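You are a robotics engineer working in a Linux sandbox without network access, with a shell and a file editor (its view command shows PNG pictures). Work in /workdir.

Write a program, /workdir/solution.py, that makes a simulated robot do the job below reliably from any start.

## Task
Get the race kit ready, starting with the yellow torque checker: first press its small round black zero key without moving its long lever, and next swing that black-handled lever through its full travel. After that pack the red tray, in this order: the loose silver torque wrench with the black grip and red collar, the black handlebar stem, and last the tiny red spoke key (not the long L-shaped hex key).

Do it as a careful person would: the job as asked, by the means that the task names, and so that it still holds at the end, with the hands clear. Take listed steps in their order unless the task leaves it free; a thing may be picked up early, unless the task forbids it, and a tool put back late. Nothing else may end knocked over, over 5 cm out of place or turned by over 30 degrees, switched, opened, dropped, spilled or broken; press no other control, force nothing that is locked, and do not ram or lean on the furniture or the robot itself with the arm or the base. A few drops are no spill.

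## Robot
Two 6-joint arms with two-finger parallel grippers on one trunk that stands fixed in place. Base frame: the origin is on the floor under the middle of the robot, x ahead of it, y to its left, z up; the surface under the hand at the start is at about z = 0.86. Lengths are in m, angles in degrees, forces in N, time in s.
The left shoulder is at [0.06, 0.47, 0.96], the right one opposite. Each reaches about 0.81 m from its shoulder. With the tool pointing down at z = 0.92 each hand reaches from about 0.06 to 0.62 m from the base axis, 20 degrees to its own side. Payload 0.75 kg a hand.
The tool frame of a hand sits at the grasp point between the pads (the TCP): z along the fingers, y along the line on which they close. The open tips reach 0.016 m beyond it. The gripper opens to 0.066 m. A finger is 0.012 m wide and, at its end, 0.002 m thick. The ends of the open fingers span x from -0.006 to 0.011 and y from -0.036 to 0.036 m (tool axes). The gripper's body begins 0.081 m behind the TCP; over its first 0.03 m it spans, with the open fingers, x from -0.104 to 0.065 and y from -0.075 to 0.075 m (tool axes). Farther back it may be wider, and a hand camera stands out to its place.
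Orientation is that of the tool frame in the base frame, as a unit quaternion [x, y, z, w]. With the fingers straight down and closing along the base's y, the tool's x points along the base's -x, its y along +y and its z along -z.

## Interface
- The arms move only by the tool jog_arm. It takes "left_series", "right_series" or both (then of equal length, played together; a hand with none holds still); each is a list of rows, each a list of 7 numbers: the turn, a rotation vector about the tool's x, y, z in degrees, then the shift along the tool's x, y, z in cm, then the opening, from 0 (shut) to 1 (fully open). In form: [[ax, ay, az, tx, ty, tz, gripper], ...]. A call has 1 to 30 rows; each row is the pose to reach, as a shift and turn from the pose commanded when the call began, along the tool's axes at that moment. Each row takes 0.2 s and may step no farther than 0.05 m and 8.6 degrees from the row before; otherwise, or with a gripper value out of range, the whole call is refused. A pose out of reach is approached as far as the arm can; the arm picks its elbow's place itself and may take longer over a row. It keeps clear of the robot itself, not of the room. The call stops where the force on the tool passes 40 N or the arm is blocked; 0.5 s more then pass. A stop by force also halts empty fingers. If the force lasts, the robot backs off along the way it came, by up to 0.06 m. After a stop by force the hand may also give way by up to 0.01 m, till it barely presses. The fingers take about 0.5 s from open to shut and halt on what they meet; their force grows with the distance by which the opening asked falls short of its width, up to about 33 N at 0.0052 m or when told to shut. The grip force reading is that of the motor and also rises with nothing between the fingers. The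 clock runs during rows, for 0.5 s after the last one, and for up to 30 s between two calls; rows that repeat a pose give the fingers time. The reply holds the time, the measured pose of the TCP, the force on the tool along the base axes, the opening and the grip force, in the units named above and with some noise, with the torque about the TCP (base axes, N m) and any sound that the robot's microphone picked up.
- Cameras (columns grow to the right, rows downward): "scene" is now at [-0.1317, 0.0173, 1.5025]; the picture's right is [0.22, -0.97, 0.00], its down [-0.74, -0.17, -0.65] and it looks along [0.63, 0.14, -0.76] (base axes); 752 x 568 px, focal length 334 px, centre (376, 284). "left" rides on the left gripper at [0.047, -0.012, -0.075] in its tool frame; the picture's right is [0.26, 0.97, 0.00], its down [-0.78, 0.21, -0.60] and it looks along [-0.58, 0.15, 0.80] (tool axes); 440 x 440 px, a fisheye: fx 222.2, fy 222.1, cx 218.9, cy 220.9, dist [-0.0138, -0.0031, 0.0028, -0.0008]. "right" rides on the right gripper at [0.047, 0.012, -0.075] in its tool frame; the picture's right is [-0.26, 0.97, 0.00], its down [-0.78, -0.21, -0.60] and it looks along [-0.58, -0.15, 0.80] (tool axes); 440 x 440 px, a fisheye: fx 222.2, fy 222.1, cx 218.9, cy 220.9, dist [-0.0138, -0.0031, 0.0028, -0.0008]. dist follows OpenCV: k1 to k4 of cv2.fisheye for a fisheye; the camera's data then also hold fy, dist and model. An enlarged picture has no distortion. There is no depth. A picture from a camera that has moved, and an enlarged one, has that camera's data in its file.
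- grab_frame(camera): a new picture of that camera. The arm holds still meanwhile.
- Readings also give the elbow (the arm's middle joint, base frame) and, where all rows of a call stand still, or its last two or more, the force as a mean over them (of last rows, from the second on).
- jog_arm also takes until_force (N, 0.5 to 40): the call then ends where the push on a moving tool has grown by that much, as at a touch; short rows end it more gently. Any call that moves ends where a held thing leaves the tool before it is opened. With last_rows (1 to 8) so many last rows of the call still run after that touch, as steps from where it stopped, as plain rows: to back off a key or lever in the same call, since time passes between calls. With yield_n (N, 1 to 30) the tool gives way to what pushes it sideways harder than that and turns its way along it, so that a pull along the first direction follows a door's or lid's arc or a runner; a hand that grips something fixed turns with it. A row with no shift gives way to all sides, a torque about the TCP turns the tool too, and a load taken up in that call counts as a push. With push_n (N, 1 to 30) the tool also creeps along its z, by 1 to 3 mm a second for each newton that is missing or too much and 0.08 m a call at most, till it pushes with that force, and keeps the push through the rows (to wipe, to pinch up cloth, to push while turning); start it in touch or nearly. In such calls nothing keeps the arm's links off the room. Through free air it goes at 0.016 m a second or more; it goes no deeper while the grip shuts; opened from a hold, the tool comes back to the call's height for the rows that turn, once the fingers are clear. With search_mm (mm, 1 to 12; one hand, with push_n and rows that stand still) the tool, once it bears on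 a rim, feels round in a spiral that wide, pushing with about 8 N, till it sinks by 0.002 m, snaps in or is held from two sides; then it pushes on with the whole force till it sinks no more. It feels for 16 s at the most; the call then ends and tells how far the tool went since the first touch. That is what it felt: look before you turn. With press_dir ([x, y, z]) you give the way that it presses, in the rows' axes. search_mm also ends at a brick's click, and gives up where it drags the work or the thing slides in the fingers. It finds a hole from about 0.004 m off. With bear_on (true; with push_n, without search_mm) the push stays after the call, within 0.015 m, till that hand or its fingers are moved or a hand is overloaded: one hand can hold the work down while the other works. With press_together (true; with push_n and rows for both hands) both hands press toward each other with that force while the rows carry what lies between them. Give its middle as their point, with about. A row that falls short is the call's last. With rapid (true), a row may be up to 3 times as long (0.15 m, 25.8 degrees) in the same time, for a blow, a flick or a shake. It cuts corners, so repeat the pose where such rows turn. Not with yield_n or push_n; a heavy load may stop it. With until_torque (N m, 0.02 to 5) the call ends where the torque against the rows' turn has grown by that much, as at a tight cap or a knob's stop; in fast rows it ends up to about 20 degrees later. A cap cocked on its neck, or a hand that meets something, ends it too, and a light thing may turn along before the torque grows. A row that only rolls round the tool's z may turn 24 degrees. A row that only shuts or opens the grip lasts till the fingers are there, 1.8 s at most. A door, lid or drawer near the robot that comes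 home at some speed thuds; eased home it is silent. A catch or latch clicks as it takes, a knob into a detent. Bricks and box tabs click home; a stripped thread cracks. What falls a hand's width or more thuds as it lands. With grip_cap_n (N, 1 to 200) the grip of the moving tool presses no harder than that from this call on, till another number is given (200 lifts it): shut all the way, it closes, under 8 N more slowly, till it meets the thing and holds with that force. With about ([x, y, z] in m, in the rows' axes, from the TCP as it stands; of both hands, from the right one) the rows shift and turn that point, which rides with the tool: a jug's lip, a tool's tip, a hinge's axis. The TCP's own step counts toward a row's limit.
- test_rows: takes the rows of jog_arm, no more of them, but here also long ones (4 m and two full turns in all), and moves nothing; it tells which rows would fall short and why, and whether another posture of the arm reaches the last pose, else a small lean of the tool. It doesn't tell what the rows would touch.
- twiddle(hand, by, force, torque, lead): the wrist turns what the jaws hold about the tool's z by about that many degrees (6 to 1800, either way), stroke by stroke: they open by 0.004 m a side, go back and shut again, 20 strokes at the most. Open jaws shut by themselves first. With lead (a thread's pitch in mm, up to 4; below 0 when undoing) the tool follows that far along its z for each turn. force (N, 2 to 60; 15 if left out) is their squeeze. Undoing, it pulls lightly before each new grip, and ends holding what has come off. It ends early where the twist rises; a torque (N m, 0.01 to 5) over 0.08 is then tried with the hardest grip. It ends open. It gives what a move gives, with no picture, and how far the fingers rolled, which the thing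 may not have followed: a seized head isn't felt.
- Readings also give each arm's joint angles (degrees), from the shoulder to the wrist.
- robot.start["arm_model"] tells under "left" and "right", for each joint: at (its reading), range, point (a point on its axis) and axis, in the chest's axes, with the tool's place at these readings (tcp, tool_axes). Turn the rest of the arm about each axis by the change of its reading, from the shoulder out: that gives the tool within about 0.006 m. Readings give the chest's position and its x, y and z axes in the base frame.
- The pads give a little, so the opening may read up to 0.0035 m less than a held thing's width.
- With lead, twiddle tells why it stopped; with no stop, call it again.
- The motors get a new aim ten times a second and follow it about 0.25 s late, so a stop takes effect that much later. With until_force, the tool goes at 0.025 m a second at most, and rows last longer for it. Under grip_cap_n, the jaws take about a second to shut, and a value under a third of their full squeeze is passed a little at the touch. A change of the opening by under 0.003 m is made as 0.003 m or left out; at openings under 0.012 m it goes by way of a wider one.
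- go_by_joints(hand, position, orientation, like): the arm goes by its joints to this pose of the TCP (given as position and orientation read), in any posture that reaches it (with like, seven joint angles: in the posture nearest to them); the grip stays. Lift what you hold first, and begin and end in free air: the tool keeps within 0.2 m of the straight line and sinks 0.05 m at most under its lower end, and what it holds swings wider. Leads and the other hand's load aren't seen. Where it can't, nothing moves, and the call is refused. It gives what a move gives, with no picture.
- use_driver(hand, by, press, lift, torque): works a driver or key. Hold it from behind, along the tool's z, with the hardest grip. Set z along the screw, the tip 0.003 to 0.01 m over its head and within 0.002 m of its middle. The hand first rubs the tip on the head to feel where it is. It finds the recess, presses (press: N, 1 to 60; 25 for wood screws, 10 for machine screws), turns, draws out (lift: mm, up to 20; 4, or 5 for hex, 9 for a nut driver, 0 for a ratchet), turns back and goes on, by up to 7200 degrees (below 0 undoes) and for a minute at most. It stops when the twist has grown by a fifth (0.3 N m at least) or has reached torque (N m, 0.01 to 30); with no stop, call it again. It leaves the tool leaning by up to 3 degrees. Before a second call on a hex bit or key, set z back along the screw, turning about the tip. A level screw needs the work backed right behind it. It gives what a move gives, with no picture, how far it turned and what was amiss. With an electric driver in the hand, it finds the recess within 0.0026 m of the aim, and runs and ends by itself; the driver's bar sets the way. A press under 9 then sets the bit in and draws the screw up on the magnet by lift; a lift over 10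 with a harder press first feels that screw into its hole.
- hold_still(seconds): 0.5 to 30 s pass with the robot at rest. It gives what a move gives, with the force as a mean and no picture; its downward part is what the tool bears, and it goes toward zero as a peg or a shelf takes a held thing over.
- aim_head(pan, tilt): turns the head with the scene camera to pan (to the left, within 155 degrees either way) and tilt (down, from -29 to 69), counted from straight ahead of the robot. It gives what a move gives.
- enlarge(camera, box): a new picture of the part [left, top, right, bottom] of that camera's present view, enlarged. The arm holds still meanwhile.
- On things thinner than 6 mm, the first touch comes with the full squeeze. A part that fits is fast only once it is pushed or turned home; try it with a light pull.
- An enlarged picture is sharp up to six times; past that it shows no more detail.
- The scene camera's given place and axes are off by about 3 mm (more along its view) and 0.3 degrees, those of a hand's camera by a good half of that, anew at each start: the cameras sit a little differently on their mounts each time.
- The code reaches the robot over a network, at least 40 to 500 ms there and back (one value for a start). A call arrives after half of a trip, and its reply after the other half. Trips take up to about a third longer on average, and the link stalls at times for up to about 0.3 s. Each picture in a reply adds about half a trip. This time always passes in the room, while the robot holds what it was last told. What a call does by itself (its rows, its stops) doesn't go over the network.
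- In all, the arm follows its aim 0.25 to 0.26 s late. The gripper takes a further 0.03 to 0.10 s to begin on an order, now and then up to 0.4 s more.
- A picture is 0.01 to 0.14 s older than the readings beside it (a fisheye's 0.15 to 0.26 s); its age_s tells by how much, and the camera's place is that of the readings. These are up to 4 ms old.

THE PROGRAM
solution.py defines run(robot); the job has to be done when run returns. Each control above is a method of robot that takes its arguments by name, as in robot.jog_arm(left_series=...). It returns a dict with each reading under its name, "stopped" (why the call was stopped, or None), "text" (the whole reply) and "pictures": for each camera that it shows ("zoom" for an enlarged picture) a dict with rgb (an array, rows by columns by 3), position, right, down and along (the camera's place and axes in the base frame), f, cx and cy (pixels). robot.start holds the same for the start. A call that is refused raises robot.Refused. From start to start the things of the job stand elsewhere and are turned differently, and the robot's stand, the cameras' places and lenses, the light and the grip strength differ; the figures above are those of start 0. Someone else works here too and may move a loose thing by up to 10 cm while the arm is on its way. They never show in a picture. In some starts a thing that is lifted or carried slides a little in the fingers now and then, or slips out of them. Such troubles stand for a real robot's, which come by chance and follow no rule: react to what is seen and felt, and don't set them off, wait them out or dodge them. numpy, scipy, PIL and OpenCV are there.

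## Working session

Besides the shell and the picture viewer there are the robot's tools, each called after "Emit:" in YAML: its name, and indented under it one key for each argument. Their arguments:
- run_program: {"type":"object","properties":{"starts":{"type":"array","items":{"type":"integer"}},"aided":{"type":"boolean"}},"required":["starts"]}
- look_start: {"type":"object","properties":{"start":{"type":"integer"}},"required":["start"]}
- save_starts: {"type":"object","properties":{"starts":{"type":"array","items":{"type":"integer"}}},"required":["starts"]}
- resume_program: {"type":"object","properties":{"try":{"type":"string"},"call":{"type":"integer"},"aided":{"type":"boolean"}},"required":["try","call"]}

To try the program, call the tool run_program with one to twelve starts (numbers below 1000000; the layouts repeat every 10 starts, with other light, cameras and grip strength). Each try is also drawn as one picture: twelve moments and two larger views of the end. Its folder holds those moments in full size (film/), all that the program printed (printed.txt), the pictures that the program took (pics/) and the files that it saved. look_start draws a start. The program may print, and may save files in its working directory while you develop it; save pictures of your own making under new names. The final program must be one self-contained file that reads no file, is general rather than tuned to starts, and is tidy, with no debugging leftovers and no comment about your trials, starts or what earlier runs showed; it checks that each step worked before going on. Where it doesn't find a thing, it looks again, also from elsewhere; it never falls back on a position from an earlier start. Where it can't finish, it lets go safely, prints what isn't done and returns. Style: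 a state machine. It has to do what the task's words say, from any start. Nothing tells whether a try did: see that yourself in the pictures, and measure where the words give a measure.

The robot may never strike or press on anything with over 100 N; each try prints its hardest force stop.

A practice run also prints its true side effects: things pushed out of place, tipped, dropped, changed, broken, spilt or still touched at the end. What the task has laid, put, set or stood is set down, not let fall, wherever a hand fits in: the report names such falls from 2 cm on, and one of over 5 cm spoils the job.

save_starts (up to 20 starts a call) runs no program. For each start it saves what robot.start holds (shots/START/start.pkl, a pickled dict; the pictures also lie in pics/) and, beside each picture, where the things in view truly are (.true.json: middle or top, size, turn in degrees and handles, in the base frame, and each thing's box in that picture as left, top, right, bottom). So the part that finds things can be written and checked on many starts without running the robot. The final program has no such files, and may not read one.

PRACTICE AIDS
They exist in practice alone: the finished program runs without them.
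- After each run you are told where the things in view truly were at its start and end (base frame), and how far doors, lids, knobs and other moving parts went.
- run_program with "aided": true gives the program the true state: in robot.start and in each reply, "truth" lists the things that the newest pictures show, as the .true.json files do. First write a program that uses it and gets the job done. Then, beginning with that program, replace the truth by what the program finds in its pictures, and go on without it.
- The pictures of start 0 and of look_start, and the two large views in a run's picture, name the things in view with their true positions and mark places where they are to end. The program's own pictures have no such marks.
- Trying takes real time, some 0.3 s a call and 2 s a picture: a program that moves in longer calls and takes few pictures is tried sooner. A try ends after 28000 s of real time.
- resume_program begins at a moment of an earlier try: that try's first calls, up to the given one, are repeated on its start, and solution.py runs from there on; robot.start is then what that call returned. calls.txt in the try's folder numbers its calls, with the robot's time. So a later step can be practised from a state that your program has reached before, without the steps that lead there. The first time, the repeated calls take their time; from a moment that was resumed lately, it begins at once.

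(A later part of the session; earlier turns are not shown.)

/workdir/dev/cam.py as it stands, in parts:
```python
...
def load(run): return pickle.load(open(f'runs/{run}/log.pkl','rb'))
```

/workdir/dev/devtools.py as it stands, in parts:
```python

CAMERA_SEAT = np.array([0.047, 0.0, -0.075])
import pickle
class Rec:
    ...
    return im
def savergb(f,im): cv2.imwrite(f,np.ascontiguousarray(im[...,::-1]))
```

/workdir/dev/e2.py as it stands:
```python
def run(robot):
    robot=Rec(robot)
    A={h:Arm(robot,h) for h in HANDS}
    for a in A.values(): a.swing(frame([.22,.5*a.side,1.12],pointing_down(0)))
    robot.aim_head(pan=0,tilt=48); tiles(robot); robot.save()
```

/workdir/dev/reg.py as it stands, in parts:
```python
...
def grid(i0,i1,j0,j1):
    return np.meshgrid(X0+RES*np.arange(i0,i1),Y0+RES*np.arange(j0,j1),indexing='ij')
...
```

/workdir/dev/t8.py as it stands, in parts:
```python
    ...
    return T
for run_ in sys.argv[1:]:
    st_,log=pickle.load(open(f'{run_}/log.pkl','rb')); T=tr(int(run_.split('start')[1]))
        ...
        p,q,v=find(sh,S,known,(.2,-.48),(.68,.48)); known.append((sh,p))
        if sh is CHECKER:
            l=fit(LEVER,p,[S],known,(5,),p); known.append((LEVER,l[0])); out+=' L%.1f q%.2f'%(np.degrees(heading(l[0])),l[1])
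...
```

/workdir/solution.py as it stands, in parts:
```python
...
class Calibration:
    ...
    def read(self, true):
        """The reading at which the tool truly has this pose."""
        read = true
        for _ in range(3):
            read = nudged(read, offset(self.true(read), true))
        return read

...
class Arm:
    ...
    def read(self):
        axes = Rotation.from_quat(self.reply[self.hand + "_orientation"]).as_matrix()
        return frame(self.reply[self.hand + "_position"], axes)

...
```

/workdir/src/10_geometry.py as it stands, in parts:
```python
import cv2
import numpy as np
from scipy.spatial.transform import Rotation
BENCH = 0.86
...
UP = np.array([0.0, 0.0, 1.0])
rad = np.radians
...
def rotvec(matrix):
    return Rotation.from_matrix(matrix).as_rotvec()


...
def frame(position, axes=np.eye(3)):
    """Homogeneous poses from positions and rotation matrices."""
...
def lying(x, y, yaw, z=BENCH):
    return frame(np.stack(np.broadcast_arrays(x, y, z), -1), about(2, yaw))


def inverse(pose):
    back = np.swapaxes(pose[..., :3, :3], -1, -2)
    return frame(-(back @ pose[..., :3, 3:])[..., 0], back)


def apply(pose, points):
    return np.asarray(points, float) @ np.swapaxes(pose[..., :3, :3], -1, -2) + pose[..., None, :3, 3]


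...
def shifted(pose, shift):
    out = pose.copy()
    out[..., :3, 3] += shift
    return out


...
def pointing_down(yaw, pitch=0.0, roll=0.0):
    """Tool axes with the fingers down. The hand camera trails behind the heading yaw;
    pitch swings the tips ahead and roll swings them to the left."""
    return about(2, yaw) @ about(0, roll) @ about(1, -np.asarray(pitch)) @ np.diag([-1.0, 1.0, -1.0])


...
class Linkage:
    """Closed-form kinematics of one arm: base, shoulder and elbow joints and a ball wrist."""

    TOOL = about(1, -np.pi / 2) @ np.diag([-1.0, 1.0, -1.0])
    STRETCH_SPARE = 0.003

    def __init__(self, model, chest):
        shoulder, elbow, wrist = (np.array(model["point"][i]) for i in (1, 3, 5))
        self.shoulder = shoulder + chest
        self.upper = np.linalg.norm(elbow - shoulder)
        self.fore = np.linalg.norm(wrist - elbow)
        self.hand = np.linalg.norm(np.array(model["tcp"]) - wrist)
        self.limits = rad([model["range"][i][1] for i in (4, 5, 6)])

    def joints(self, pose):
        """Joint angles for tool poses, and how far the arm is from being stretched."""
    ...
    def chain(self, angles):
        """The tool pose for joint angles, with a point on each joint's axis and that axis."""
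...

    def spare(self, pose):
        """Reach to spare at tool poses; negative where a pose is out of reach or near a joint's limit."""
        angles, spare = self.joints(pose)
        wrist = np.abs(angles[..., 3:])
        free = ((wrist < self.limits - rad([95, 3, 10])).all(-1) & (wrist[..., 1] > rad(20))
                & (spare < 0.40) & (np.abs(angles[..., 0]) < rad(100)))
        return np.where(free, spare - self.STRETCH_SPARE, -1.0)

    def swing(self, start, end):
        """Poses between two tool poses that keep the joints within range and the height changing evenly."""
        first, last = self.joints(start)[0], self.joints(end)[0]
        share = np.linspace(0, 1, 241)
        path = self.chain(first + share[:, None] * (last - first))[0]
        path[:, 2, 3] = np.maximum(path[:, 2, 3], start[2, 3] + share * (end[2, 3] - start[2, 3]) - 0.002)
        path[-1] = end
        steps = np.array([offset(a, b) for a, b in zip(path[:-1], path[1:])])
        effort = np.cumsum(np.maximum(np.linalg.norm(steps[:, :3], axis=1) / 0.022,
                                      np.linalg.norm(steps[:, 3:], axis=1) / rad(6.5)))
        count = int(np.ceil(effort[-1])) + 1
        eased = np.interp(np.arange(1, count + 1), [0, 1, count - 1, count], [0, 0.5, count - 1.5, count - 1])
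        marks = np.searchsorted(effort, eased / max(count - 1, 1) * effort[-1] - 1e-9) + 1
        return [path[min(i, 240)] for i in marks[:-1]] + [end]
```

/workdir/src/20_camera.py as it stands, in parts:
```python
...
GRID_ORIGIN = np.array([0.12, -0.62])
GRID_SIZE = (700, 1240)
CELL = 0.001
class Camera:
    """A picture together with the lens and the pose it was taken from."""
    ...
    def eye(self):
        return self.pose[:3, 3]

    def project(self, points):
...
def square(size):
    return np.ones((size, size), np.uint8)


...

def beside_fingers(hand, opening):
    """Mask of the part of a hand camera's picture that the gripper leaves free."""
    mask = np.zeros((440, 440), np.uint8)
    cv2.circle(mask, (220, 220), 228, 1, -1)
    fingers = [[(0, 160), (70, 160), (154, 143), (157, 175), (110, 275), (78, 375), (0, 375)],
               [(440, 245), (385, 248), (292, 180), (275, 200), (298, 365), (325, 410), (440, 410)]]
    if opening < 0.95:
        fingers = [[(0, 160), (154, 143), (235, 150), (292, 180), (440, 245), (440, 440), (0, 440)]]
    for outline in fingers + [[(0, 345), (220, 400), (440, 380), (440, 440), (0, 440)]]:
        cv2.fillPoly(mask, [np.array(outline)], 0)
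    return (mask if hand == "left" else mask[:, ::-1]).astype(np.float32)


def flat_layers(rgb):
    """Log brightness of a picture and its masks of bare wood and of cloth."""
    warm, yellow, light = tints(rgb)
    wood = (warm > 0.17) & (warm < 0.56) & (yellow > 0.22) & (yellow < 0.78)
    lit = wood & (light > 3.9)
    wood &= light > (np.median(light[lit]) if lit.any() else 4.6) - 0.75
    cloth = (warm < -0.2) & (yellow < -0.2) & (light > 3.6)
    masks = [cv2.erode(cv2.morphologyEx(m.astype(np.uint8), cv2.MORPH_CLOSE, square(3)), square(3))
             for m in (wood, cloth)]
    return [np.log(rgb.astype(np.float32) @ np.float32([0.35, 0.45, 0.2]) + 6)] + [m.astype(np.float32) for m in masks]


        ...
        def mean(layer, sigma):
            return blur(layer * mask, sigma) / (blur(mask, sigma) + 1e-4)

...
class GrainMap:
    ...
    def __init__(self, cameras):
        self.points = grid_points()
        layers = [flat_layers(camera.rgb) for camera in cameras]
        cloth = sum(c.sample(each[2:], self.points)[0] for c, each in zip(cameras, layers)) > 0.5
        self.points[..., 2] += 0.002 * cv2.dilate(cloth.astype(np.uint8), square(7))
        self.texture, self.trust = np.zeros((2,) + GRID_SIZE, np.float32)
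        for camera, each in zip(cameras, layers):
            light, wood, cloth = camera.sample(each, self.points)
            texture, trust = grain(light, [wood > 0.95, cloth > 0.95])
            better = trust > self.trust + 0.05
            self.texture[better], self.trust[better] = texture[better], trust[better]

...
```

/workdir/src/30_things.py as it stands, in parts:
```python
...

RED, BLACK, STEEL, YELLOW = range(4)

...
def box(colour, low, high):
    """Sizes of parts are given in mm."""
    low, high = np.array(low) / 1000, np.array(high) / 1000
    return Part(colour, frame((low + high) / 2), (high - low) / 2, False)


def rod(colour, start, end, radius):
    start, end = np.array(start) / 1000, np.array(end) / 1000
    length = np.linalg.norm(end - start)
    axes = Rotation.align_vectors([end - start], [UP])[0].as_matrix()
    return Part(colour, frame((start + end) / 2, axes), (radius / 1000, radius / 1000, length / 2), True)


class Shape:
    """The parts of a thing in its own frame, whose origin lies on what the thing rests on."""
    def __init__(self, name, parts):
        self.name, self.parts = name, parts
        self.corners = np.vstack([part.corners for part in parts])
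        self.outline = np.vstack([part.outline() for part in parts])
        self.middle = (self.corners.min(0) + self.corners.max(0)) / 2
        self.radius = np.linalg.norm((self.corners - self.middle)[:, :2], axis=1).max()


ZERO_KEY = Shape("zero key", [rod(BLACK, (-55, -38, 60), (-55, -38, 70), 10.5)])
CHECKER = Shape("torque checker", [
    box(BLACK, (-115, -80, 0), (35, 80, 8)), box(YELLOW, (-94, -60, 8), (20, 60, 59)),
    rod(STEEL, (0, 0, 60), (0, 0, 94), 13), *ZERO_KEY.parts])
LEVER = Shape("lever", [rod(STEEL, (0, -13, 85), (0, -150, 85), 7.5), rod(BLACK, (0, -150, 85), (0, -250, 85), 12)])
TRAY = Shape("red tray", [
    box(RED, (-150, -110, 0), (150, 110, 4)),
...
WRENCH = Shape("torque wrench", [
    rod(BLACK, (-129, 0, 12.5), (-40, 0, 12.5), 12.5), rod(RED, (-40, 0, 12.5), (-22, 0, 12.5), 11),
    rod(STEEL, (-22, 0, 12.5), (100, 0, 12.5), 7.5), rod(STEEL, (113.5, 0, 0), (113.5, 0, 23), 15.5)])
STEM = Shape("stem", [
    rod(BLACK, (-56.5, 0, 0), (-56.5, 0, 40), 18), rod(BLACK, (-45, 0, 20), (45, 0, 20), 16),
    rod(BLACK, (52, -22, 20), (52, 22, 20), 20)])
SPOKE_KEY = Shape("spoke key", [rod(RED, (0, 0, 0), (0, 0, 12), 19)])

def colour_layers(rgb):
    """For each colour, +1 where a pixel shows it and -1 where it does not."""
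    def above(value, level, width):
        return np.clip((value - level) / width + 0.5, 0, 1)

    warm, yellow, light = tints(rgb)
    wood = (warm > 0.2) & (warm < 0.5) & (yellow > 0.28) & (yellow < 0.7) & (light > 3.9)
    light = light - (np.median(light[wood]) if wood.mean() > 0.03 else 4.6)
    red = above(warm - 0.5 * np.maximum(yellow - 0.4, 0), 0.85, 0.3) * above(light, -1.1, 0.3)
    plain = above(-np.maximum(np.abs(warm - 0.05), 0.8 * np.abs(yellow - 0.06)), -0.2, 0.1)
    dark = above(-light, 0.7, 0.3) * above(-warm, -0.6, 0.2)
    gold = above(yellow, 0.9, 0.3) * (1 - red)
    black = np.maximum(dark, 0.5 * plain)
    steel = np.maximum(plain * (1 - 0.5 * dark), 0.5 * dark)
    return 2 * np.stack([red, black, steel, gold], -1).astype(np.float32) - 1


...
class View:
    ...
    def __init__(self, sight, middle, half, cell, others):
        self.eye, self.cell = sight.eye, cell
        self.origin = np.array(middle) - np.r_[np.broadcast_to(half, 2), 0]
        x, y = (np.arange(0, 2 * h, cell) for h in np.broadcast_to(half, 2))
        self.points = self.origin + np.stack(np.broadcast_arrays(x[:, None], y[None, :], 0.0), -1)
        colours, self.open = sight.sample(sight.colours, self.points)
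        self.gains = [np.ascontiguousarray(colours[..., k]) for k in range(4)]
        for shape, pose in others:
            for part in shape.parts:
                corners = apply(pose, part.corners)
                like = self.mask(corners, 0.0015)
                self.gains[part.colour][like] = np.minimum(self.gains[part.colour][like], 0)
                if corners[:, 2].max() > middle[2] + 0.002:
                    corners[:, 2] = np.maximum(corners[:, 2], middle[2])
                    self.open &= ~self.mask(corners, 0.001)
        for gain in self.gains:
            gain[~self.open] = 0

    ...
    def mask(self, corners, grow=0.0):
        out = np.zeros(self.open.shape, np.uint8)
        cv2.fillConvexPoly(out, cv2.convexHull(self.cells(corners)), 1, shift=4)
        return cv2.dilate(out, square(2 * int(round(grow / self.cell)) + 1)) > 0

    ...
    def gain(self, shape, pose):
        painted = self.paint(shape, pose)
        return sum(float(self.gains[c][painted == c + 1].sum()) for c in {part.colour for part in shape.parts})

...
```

View /workdir/view/a.png

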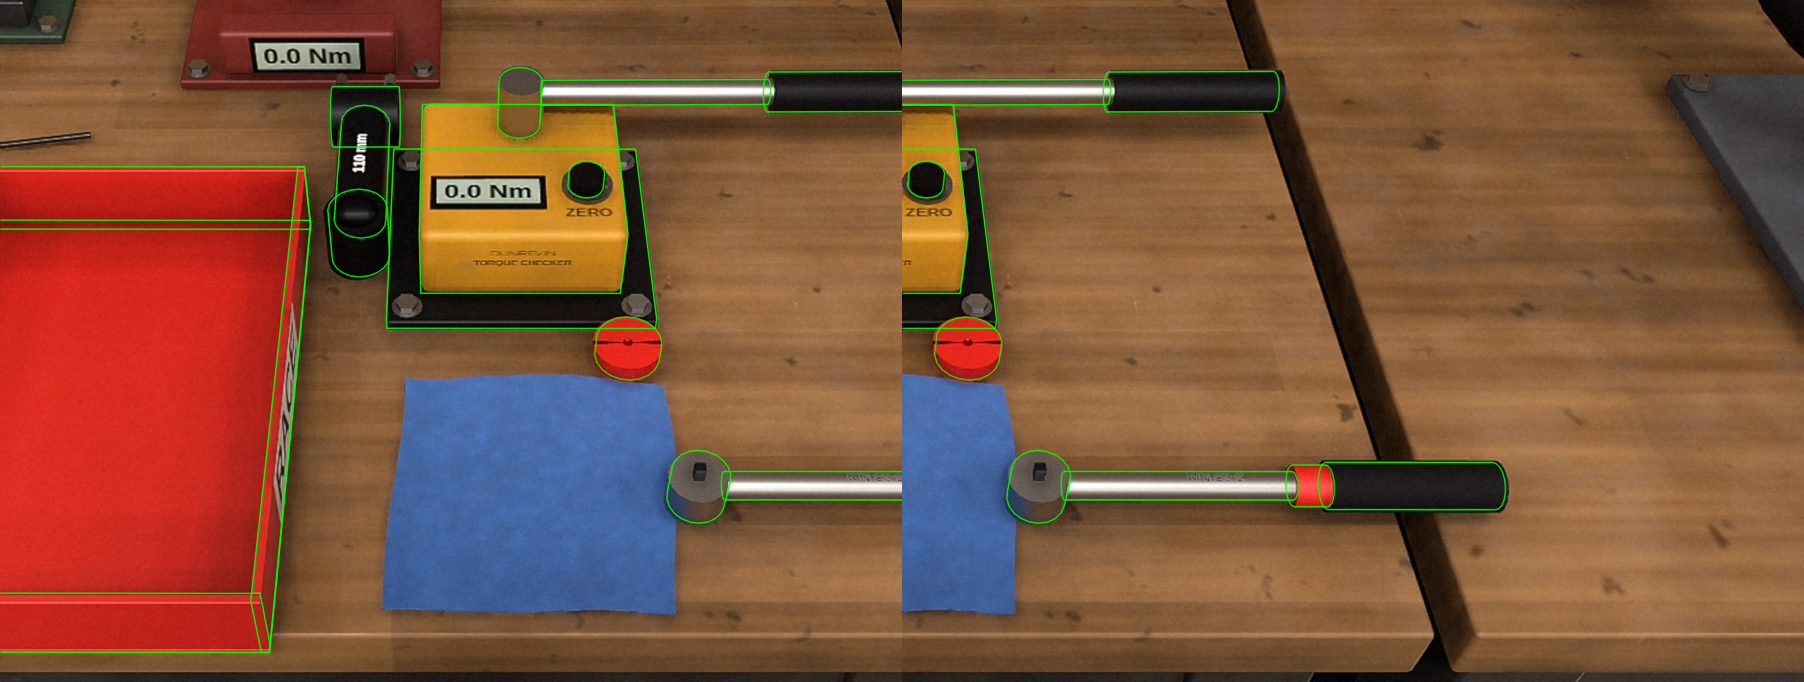

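```bash
cd /workdir; python3 - <<'E'
import re
p='src/30_things.py'; s=open(p).read()
s=s.replace("RED, BLACK, STEEL, YELLOW = range(4)","RED, BLACK, STEEL, YELLOW, ANY = range(5)")
s=s.replace("""        self.name, self.parts = name, parts
""","""        self.name, self.parts = name, parts
        self.colours = {part.colour for part in parts} - {ANY}
""")
s=s.replace("{part.colour for part in shape.parts}","shape.colours")
s=s.replace("""    rod(STEEL, (0, 0, 60), (0, 0, 94), 13), *ZERO_KEY.parts])""","""    box(ANY, (-79, -14, 59), (-50, 55, 60)), rod(ANY, (0, 0, 60), (0, 0, 94), 13.5),
    rod(ANY, (-55, -38, 59), (-55, -38, 61), 15)])""")
s=s.replace("""TRAY = Shape(""","""CHECKER_AT_REST = Shape("torque checker", CHECKER.parts + ZERO_KEY.parts + LEVER.parts)
TRAY = Shape(""")
s=s.replace("""                like = self.mask(corners, 0.0015)
                self.gains[part.colour][like] = np.minimum(self.gains[part.colour][like], 0)
""","""                like = self.mask(corners, 0.0015)
                for gain in self.gains if part.colour == ANY else [self.gains[part.colour]]:
                    gain[like] = np.minimum(gain[like], 0)
""")
s=s.replace('''def colour_layers(rgb):''','''FINGER_TIP = 0.017
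FINGER_MIDDLE = 0.002
FULL_GAP = 0.066
CAMERA_SEAT = np.array([0.047, 0.0, -0.075])


class Gripper:
    """The hand's convex pieces in the tool frame, for a given gap between the fingers."""

    def __init__(self, gap):
        half = gap * 500
        pieces = []
        for side in (1, -1):
            tip, wide, root = ([(2 + sx * x, side * (half + y), z) for sx, y in ((1, a), (1, b), (-1, b), (-1, a))]
                               for x, a, b, z in ((8, 0, 2, 17), (29, 6, 27, -50), (22, 7, 28, -74)))
            pieces += [(tip, wide, 12), (wide, root, 3)]
        for (x0, x1), (y0, y1), (z0, z1) in (((-20, 23), (-77, 77), (-72, -100)), ((-38, 32), (-77, 77), (-95, -108)),
                                             ((23, 66), (-25, 25), (-70, -97)), ((-105, -35), (-25, 25), (-98, -140)),
                                             ((-30, 30), (-30, 30), (-108, -220))):
            ends = [[(x0, y, z0), (x1, y, z0), (x1, y, z1), (x0, y, z1)] for y in (y0, y1)]
            pieces.append((*ends, 14 if z0 == -72 else 4))
        self.parts = [SimpleNamespace(colour=ANY, corners=np.array(a + b) / 1000) for a, b, _ in pieces]
        self.clouds = [np.linspace(a, b, count).reshape(-1, 3) / 1000 for a, b, count in pieces]
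        backs = [(cloud[1::4] + cloud[2::4]) / 2 for cloud in self.clouds[:4]]
        self.outline = np.vstack(self.clouds + backs)

    def leaves_free(self, camera, tool):
        """Mask of the part of its own camera's picture that the hand does not cover."""
        covered = np.zeros(camera.rgb.shape[:2], np.uint8)
        for cloud in self.clouds[:5]:
            rings = apply(tool, cloud).reshape(-1, 4, 3)
            points = np.linspace(rings, np.roll(rings, 1, axis=1), 5).reshape(-1, 3)
            for piece in np.array_split(points[np.argsort(points @ tool[:3, 1])], 3 if cloud is self.clouds[4] else 1):
                cv2.fillConvexPoly(covered, cv2.convexHull(camera.project(piece).astype(np.int32)), 1)
        rows, columns = np.indices(covered.shape)
        inside = np.hypot(columns - camera.centre[0], rows - camera.centre[1]) < camera.focal[0] * 1.02
        return (inside & (cv2.dilate(covered, square(9)) == 0)).astype(np.float32)


def colour_layers(rgb):''')
open(p,'w').write(s)
p='src/20_camera.py'; s=open(p).read()
a=s.index('def beside_fingers'); b=s.index('def flat_layers'); s=s[:a]+s[b:]
s=s.replace("""        self.points[..., 2] += 0.002 * cv2.dilate(cloth.astype(np.uint8), square(7))
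""","""        self.cloth = cv2.dilate(cloth.astype(np.uint8), square(7)) > 0
        self.points[..., 2] += 0.002 * self.cloth
        self.bare = self.cloth.copy()
""").replace("""            better = trust > self.trust + 0.05
""","""            self.bare |= wood > 0.5
            better = trust > self.trust + 0.05
""")
open(p,'w').write(s)
p='src/10_geometry.py'; s=open(p).read()
s=s.replace("import cv2\n","from types import SimpleNamespace\n\nimport cv2\n")
a=s.index("    def spare(self, pose):")
s=s[:a]+'''    def spare(self, pose):
        """How far tool poses are from full stretch; negative where a joint comes near its limit."""
        angles, spare = self.joints(pose)
        wrist = np.abs(angles[..., 3:])
        free = ((wrist < self.limits - rad([95, 3, 12])).all(-1) & (wrist[..., 1] > rad(20))
                & (spare < 0.40) & (np.abs(angles[..., 0]) < rad(100)))
        return np.where(free, spare, -1.0)

    def within_reach(self, pose, spare=0.003):
        """Tool poses drawn in towards the shoulder, at their height, as far as the reach demands."""
        wrist = pose[..., :3, 3] - self.hand * pose[..., :3, 2] - self.shoulder
        most = np.sqrt((self.upper + self.fore - spare) ** 2 - wrist[..., 2] ** 2)
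        excess = np.maximum(1 - most / np.hypot(wrist[..., 0], wrist[..., 1]), 0)
        return shifted(pose, -excess[..., None] * wrist * [1, 1, 0])

    def arc(self, start, end, rise=0.0):
        """Close-set poses between two tool poses that keep the joints within range, arched by rise."""
        (first, spare_first), (last, spare_last) = self.joints(start), self.joints(end)
        share = np.linspace(0, 1, 161)
        path = self.chain(first + share[:, None] * (last - first))[0]
        arch = np.minimum(1, 5 * np.minimum(share, 1 - share))
        path[:, 2, 3] = start[2, 3] + share * (end[2, 3] - start[2, 3]) + rise * arch
        return self.within_reach(path, np.minimum(spare_first + share * (spare_last - spare_first) + 0.03 * arch, 0.035))


def paced(path, step, turn=rad(6)):
    """Rows picked from a close-set path, with a gentle start and end."""
    moves = np.linalg.norm(np.diff(path[:, :3, 3], axis=0), axis=1)
    turns = np.linalg.norm(rotvec(path[1:, :3, :3] @ np.swapaxes(path[:-1, :3, :3], 1, 2)), axis=1)
    effort = np.r_[0, np.cumsum(np.maximum(moves / step, turns / turn))]
    count = int(np.ceil(effort[-1]))
    marks = (np.arange(count) + 0.5) * effort[-1] / max(count, 1)
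    return list(path[np.searchsorted(effort, marks)]) + [path[-1]]
'''
s=s.replace("    STRETCH_SPARE = 0.003\n","")
open(p,'w').write(s)
s=open('dev/devtools.py').read().replace("CAMERA_SEAT = np.array([0.047, 0.0, -0.075])\n",""); open('dev/devtools.py','w').write(s)
E
cat > src/40_plan.py <<'E'


# ---------------------------------------------------------------- planning

HOVER = 0.075
TRAY_FLOOR = 0.004
TIP_GAP = 0.0025


class Item(SimpleNamespace):
    """How a thing is handled: where along it (holds) and how high the pads take it, its width there,
    the jaw openings for taking and leaving it, how deep a bite is wanted and needed, and which
    headings and rolls of the hand suit it."""


ITEMS = [
    Item(shape=WRENCH, holds=(0.0, 0.01, -0.01, 0.02), height=0.0125, width=0.015, openings=(0.046, 0.034),
         release=0.034, bite=(0.008, 0.004), yaws=(0, 180), rolls=(0, 4, -4, 8, -8, 12, -12), roll_scale=10),
    Item(shape=STEM, holds=(0.0, 0.008, -0.008), height=0.020, width=0.032, openings=(0.058, 0.048),
         release=0.050, bite=(0.011, 0.005), yaws=(0, 180), rolls=range(-25, 26, 5), roll_scale=16),
    Item(shape=SPOKE_KEY, holds=(0.0,), height=0.009, width=0.038, openings=(0.060, 0.050),
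         release=0.052, bite=(0.005, 0.001), yaws=range(0, 360, 15), rolls=(0, 3, -3), roll_scale=3),
]


def cells_of(points):
    cells = np.round((points[..., :2] - GRID_ORIGIN) / CELL).astype(int)
    return np.clip(cells[..., 0], 0, GRID_SIZE[0] - 1), np.clip(cells[..., 1], 0, GRID_SIZE[1] - 1)


def over_tray(tray, points, margin=0.0):
    local = (points - tray[:3, 3]) @ tray[:3, :3]
    return (np.abs(local[..., :2]) < TRAY.parts[0].half[:2] - margin).all(-1)


class Space:
    """How much room there is around the known things, what lies underneath, and where the bench is bare."""

    STEP = 0.0025
    FAR = 0.045
    CORNER = np.r_[GRID_ORIGIN, BENCH]

    def __init__(self, things, grain_map, eye):
        self.things, self.tray = things, dict(things).get(TRAY)
        self.room = np.full(np.round(np.r_[np.array(GRID_SIZE) * CELL, 0.17] / self.STEP).astype(int), self.FAR, np.float16)
        for shape, pose in things:
            for part in shape.parts[shape is TRAY:]:
                self._carve(part, pose)
        self.floors = np.where(grain_map.cloth, BENCH + 0.003, BENCH)
        if self.tray is not None:
            self.floors[over_tray(self.tray, grain_map.points)] = BENCH + TRAY_FLOOR
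        self.grain_map, self.eye = grain_map, eye

    def _carve(self, part, pose):
        corners = (apply(pose, part.corners) - self.CORNER) / self.STEP
        low = np.clip(corners.min(0) - self.FAR / self.STEP, 0, self.room.shape).astype(int)
        high = np.clip(corners.max(0) + self.FAR / self.STEP + 1, 0, self.room.shape).astype(int)
        block = tuple(slice(a, b) for a, b in zip(low, high))
        points = np.moveaxis(np.mgrid[block], 0, -1) * self.STEP + self.CORNER
        self.room[block] = np.minimum(self.room[block], part.distance((points - pose[:3, 3]) @ pose[:3, :3]))

    def clearance(self, points):
        cells = np.clip(((points - self.CORNER) / self.STEP + 0.5).astype(np.int32), 0, np.array(self.room.shape) - 1)
        return self.room[cells[..., 0], cells[..., 1], cells[..., 2]].astype(float)

    def floor(self, points):
        return self.floors[cells_of(points)]

    def swept(self, poses, outline, ways):
        """The least clearance of an outline carried from each pose along its way out."""
        points = apply(poses, outline)
        return np.min([self.clearance(points + share * ways[..., None, :]).min(-1) for share in (0, 0.2, 0.45, 0.7, 1)], 0)

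    def elbow_room(self, shapes):
        """Distance over the bench to anything that is not bare, counting the given things as gone."""
        bare = self.grain_map.bare.astype(np.uint8)
        for shape, pose in shapes:
            for part in shape.parts:
                rays = apply(pose, part.corners) - self.eye
                flat = self.eye + rays * (BENCH - self.eye[2]) / rays[:, 2:]
                hull = cv2.convexHull(np.stack(cells_of(flat)[::-1], -1).astype(np.int32))
                cv2.fillConvexPoly(bare, hull, 1)
                cv2.polylines(bare, [hull], True, 1, 14)
        bare = cv2.morphologyEx(bare, cv2.MORPH_CLOSE, square(9))
        front = np.argmax(bare[:, 320:920].mean(1) > 0.4)
        bare[:front + 30] = 0
        return cv2.distanceTransform(bare, cv2.DIST_L2, 3) * CELL


def shortfall(value, wanted, scale, least):
    """The cost of having less of something than wanted; infinite below the least that will do."""
    return np.where(value < least, np.inf, (np.maximum(wanted - value, 0) / scale) ** 2)


def stretch_cost(spare):
    return shortfall(spare, 0.04, 0.02, 0.005)


def tightness_cost(clearance):
    return shortfall(clearance, 0.013, 0.004, 0.001)


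def combinations(*choices):
    return [grid.ravel() for grid in np.meshgrid(*(np.array(list(c), float) for c in choices), indexing="ij")]


def grasps(item, pose, arm, space):
    """The ways for one arm to take a thing: tool poses, ways out, jaw openings and costs."""
    yaw, pitch, roll, hold, opening, slant = combinations(
        item.yaws, range(-40, 46, 5), item.rolls, item.holds, item.openings, (0, 1))
    axes = pose[:3, :3] @ pointing_down(rad(yaw), rad(pitch), rad(roll))
    point = apply(pose, np.stack(np.broadcast_arrays(hold, 0, item.height), -1))
    floor = np.maximum(*(space.floor(point + side * axes[..., 1] * opening[:, None] / 2) for side in (1, -1)))
    floor = np.maximum(floor, space.floor(point))
    dip = 0.007 * np.abs(axes[:, 2, 0]) + (opening / 2 + 0.002) * np.abs(axes[:, 2, 1])
    bite = np.minimum((point[:, 2] - dip - floor - TIP_GAP) / -axes[:, 2, 2], FINGER_TIP)
    tools = frame(point - FINGER_MIDDLE * axes[..., 0] + (bite - FINGER_TIP)[:, None] * axes[..., 2], axes)
    ways = HOVER * np.where(slant[:, None] > 0, axes[..., 2] / axes[:, 2:, 2], UP)
    spare = np.minimum(arm.linkage.spare(tools), arm.linkage.spare(shifted(tools, ways)) + 0.004)
    cost = ((pitch / 25) ** 2 + 0.2 * (pitch < 0) + (roll / item.roll_scale) ** 2 + (hold / 0.014) ** 2
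            + 1.5 * (opening < item.openings[0]) + 0.7 * slant + stretch_cost(spare)
            + shortfall(bite, item.bite[0], 0.003, item.bite[1]))
    for gap in item.openings:
        some = np.isfinite(cost) & (opening == gap)
        if some.any():
            room = np.minimum(space.swept(tools[some], Gripper(gap).outline, ways[some]),
                              space.swept(pose, item.shape.outline, ways[some]) + 0.008)
            cost[some] += tightness_cost(room)
    order = np.argsort(cost)[:min(np.isfinite(cost).sum(), 900)]
    return SimpleNamespace(tools=tools[order], ways=ways[order], openings=opening[order], costs=cost[order])


def tray_spots(item, space, later):
    """Poses of a thing on the tray's floor and their costs. With things still to come, the corner
    that the far arm can reach is left free."""
    turns = (0, 3, -3, 180, 183, 177) if item.shape is WRENCH else range(0, 360, 15)
    step = 0.008 if item.shape is WRENCH else 0.016
    x, y, yaw = combinations(np.arange(-8, 9) * step, np.arange(-11, 12) * step, turns)
    poses = space.tray @ lying(x, y, rad(yaw), TRAY_FLOOR)
    poses = poses[over_tray(space.tray, apply(poses, item.shape.outline), 0.006).all(-1)]
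    room = space.swept(poses, item.shape.outline, HOVER * UP)
    cost = shortfall(room, 0.024, 0.007, 0.004)
    if later:
        distance = np.linalg.norm(poses[:, :2, 3] - [0.06, -0.47 * np.sign(space.tray[1, 3])], axis=1)
        cost += (distance.max() - distance) / 0.08
    return poses[np.isfinite(cost)], cost[np.isfinite(cost)]


def bench_spots(item, pose, space, taker):
    """Poses on the bare bench where a thing can be left for the other arm, and their costs."""
    x, y, yaw = combinations(np.arange(0.22, 0.56, 0.015), np.arange(-0.24, 0.25, 0.015), range(0, 360, 15))
    poses = lying(x, y, rad(yaw))
    points = apply(poses, item.shape.outline)
    room = space.elbow_room([(item.shape, pose)])[cells_of(points)].min(-1)
    keep = room > 0.004
    poses, points, room = poses[keep], points[keep], room[keep]
    floors = space.floor(points)
    poses[:, 2, 3] = floors.mean(-1)
    cost = shortfall(room, 0.02, 0.012, 0) + 0.5 * (floors.mean(-1) > BENCH + 0.001)
    if item.shape is SPOKE_KEY:
        cost += 2 * (np.ptp(floors, axis=-1) > 0)
    yaw, pitch = combinations(item.yaws[:2] if len(item.yaws) == 2 else (0,), range(0, 36, 7))
    tools = poses[:, None] @ frame([0, 0, item.height + 0.008], pointing_down(rad(yaw), rad(pitch)))
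    onward = (pitch / 25) ** 2 + stretch_cost(taker.linkage.spare(shifted(tools, HOVER * UP)))
    chosen = tools[np.arange(len(poses)), onward.argmin(1)]
    cost += onward.min(1) + tightness_cost(space.swept(chosen, Gripper(item.openings[0]).outline, HOVER * UP))
    return poses[np.isfinite(cost)], cost[np.isfinite(cost)]


def best_setting(item, arm, grips, grip_costs, spots, spot_costs, space):
    """The cheapest pairing of a grip (tool pose in the thing's frame) with a spot: cost and both indices."""
    linkage, best = arm.linkage, (np.inf, 0, 0)
    if not len(grips) or not len(spots):
        return best
    wrists = apply(spots, grips[:, :3, 3] - linkage.hand * grips[:, :3, 2]) + HOVER * UP - linkage.shoulder
    bound = (spot_costs[:, None] + grip_costs
             + stretch_cost(linkage.upper + linkage.fore - np.linalg.norm(wrists, axis=-1))).ravel()
    order = np.argsort(bound)[:min(np.isfinite(bound).sum(), 12000)]
    outline = Gripper(item.release).outline
    for batch in np.array_split(order, max(len(order) // 400, 1)):
        if not len(batch) or bound[batch[0]] >= best[0]:
            break
        spot_index, grip_index = np.divmod(batch, len(grips))
        tools = spots[spot_index] @ grips[grip_index]
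        usable = (linkage.spare(tools) > 0) & (linkage.spare(shifted(tools, HOVER * UP)) > 0)
        cost = np.where(usable, bound[batch], np.inf) + tightness_cost(space.swept(tools, outline, HOVER * UP) - 0.003)
        k = cost.argmin()
        best = min(best, (cost[k], grip_index[k], spot_index[k]))
    return best


def plan_move(item, pose, arms, space, later, relay_cost=3.0):
    """The cheapest way to bring a thing to the tray, or to a spot from where the other arm can."""
    in_tray, plans = tray_spots(item, space, later), []
    options = {arm: grasps(item, pose, arm, space) for arm in arms}

    def consider(arm, spots, extra, relay):
        each = options[arm]
        cost, grip, place = best_setting(item, arm, inverse(pose) @ each.tools, each.costs, *spots, space)
        if np.isfinite(cost):
            plans.append(SimpleNamespace(cost=cost + extra, arm=arm, relay=relay, tool=each.tools[grip], lies=pose,
                                         way=each.ways[grip], opening=each.openings[grip], goal=spots[0][place],
                                         spots=spots))

    for arm in arms:
        consider(arm, in_tray, 0.0, False)
    taker = max(arms, key=lambda arm: arm.side * space.tray[1, 3])
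    giver = next(arm for arm in arms if arm is not taker)
    if len(in_tray[0]) and min([plan.cost for plan in plans], default=np.inf) > relay_cost + in_tray[1].min():
        consider(giver, bench_spots(item, pose, space, taker), relay_cost + in_tray[1].min(), True)
    return min(plans, key=lambda plan: plan.cost, default=None)


def route(linkage, start, end, outline, space):
    """The lowest arc between two tool poses on which an outline keeps clear, even where the arm sags."""
    choices = []
    for rise in (0.0, 0.015, 0.03, 0.045, 0.06, 0.08, 0.11):
        path = linkage.arc(start, end, rise)
        points = apply(path[::2], outline)
        away = np.minimum(*(np.linalg.norm(points - points[k], axis=-1).max(-1) for k in (0, -1)))
        points[..., 2] -= np.minimum(away / 3, 0.015)[:, None]
        room = np.minimum(space.clearance(points), points[..., 2] - BENCH - 0.03).min(-1)
        lack = np.max(np.minimum(0.016, min(room[0], room[-1]) - 0.003 + away / 4) - room)
        choices.append((max(lack, 0), rise, path))
        if lack <= 0:
            break
    return min(choices, key=lambda choice: choice[:2])[2]
E
cat src/*.py dev/devtools.py dev/e2.py > solution.py; sed -i 's/(CHECKER,.torque checker lever.)/(CHECKER_AT_REST,"torque checker lever")/; s/if sh is CHECKER:/if 0:/' dev/t8.py; python3 dev/t8.py runs/003_start8 runs/003_start1 runs/003_start4
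cat > dev/t9.py <<'E'
import sys,time,json; sys.path.insert(0,'/workdir')
from solution import *
from t8 import tr
E
sed -i 's/^for run_ in sys.argv\[1:\]:/for run_ in sys.argv[1:] if __name__=="__main__" else []:/; s/^savergb(/if __name__=="__main__": savergb(/' dev/t8.py
cat >> dev/t9.py <<'E'
st_,log=pickle.load(open('runs/003_start4/log.pkl','rb')); out=[]
for h,i in(('right',3),('left',20)):
    idx=[j for j,l in enumerate(log) if l[1]=='hand'][i]; c=Camera(log[idx][3]['pictures'][h]); r=log[idx-1][3]
    tool=frame(r[h+'_position'],Rotation.from_quat(r[h+'_orientation']).as_matrix()); m=Gripper(.066).leaves_free(c,tool)
    out.append((c.rgb*1.4+(1-m[...,None])*[0,50,0]).clip(0,255).astype(np.uint8))
savergb('view/a.png',np.hstack(out))
E
python3 dev/t9.py
```

```text
3_start8 | 4.8 -5.1 y-0.6 q0.79 v1.0 | 1.6 -3.5 y0.0 q0.98 v1.0 | 2.2 -4.3 y0.0 q0.77 v1.0 | 1.0 -3.6 y-0.4 q0.76 v1.0 | 2.1 -4.9 y0.0 q0.98 v1.0 1.3s
3_start1 | 3.2 -0.5 y0.0 q0.76 v1.0 | -1.0 0.6 y0.2 q0.96 v1.0 | 2.3 -2.3 y-0.5 q0.84 v1.0 | 3.3 -1.3 y0.4 q0.88 v1.0 | 1.3 -1.5 y0.0 q0.96 v1.0 1.1s
3_start4 | 10.9 -0.3 y-0.2 q0.77 v1.0 | 6.5 2.0 y0.0 q0.98 v1.0 | 8.0 -2.4 y0.0 q0.80 v1.0 | 11.1 -0.6 y0.6 q0.88 v1.0 | 9.0 -1.0 y0.0 q0.98 v1.0 1.2s
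```

View /workdir/view/a.png

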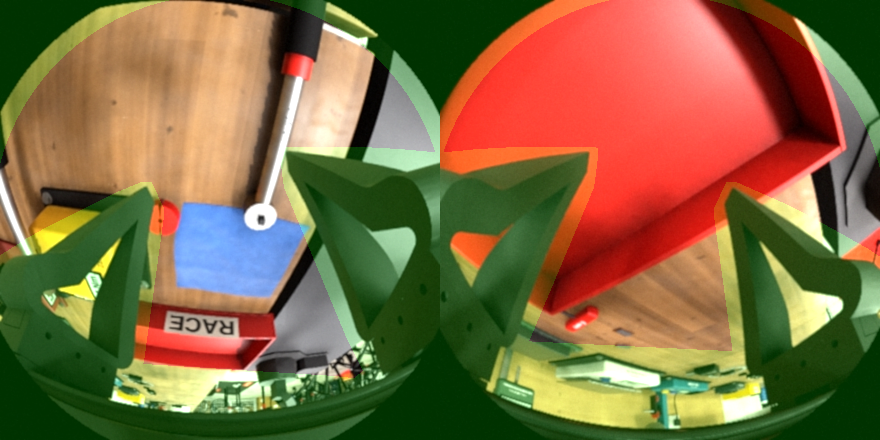

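```bash
cd /workdir; ls -la src dev runs; wc -l src/*
```

```text
dev:
total 280
drwxr-xr-x 2 agent agent  4096 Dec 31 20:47 .
drwxr-xr-x 9 agent agent  4096 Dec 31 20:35 ..
-rw-r--r-- 1 agent agent  1868 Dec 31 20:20 base.py
-rw-r--r-- 1 agent agent  1802 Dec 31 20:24 cam.py
-rw-r--r-- 1 agent agent  2932 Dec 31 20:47 devtools.py
-rw-r--r-- 1 agent agent  2481 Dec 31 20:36 e1.py
-rw-r--r-- 1 agent agent   216 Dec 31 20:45 e2.py
-rw-r--r-- 1 agent agent   417 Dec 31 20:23 mont.py
-rw-r--r-- 1 agent agent  6954 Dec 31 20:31 reg.py
-rw-r--r-- 1 agent agent 67168 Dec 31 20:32 reg_003_start1.pkl
-rw-r--r-- 1 agent agent 67036 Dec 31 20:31 reg_003_start4.pkl
-rw-r--r-- 1 agent agent 63619 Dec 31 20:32 reg_003_start8.pkl
-rw-r--r-- 1 agent agent   503 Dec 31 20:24 t1.py
-rw-r--r-- 1 agent agent   249 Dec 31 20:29 t2.py
-rw-r--r-- 1 agent agent  1183 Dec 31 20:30 t3.py
-rw-r--r-- 1 agent agent  1924 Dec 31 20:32 t4.py
-rw-r--r-- 1 agent agent  1038 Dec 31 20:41 t5.py
-rw-r--r-- 1 agent agent  1785 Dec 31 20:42 t6.py
-rw-r--r-- 1 agent agent  1310 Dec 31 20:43 t7.py
-rw-r--r-- 1 agent agent  1262 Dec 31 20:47 t8.py
-rw-r--r-- 1 agent agent   549 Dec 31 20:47 t9.py
-rw-r--r-- 1 agent agent   979 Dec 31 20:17 truths.py

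runs:
total 28
drwxr-xr-x 7 agent agent 4096 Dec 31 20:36 .
drwxr-xr-x 9 agent agent 4096 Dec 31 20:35 ..
drwxr-xr-x 4 agent agent 4096 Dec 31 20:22 002_start4
drwxr-xr-x 4 agent agent 4096 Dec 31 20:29 003_start1
drwxr-xr-x 4 agent agent 4096 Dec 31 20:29 003_start4
drwxr-xr-x 4 agent agent 4096 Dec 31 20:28 003_start8
drwxr-xr-x 4 agent agent 4096 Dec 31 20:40 004_start4

src:
total 64
drwxr-xr-x 2 agent agent  4096 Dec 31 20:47 .
drwxr-xr-x 9 agent agent  4096 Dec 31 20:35 ..
-rw-r--r-- 1 agent agent  7342 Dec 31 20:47 10_geometry.py
-rw-r--r-- 1 agent agent  9730 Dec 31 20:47 20_camera.py
-rw-r--r-- 1 agent agent 15195 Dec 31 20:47 30_things.py
-rw-r--r-- 1 agent agent 11989 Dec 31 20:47 40_plan.py
-rw-r--r-- 1 agent agent  5542 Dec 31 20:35 50_arm.py
  173 src/10_geometry.py
  195 src/20_camera.py
  297 src/30_things.py
  227 src/40_plan.py
  126 src/50_arm.py
 1018 total
```

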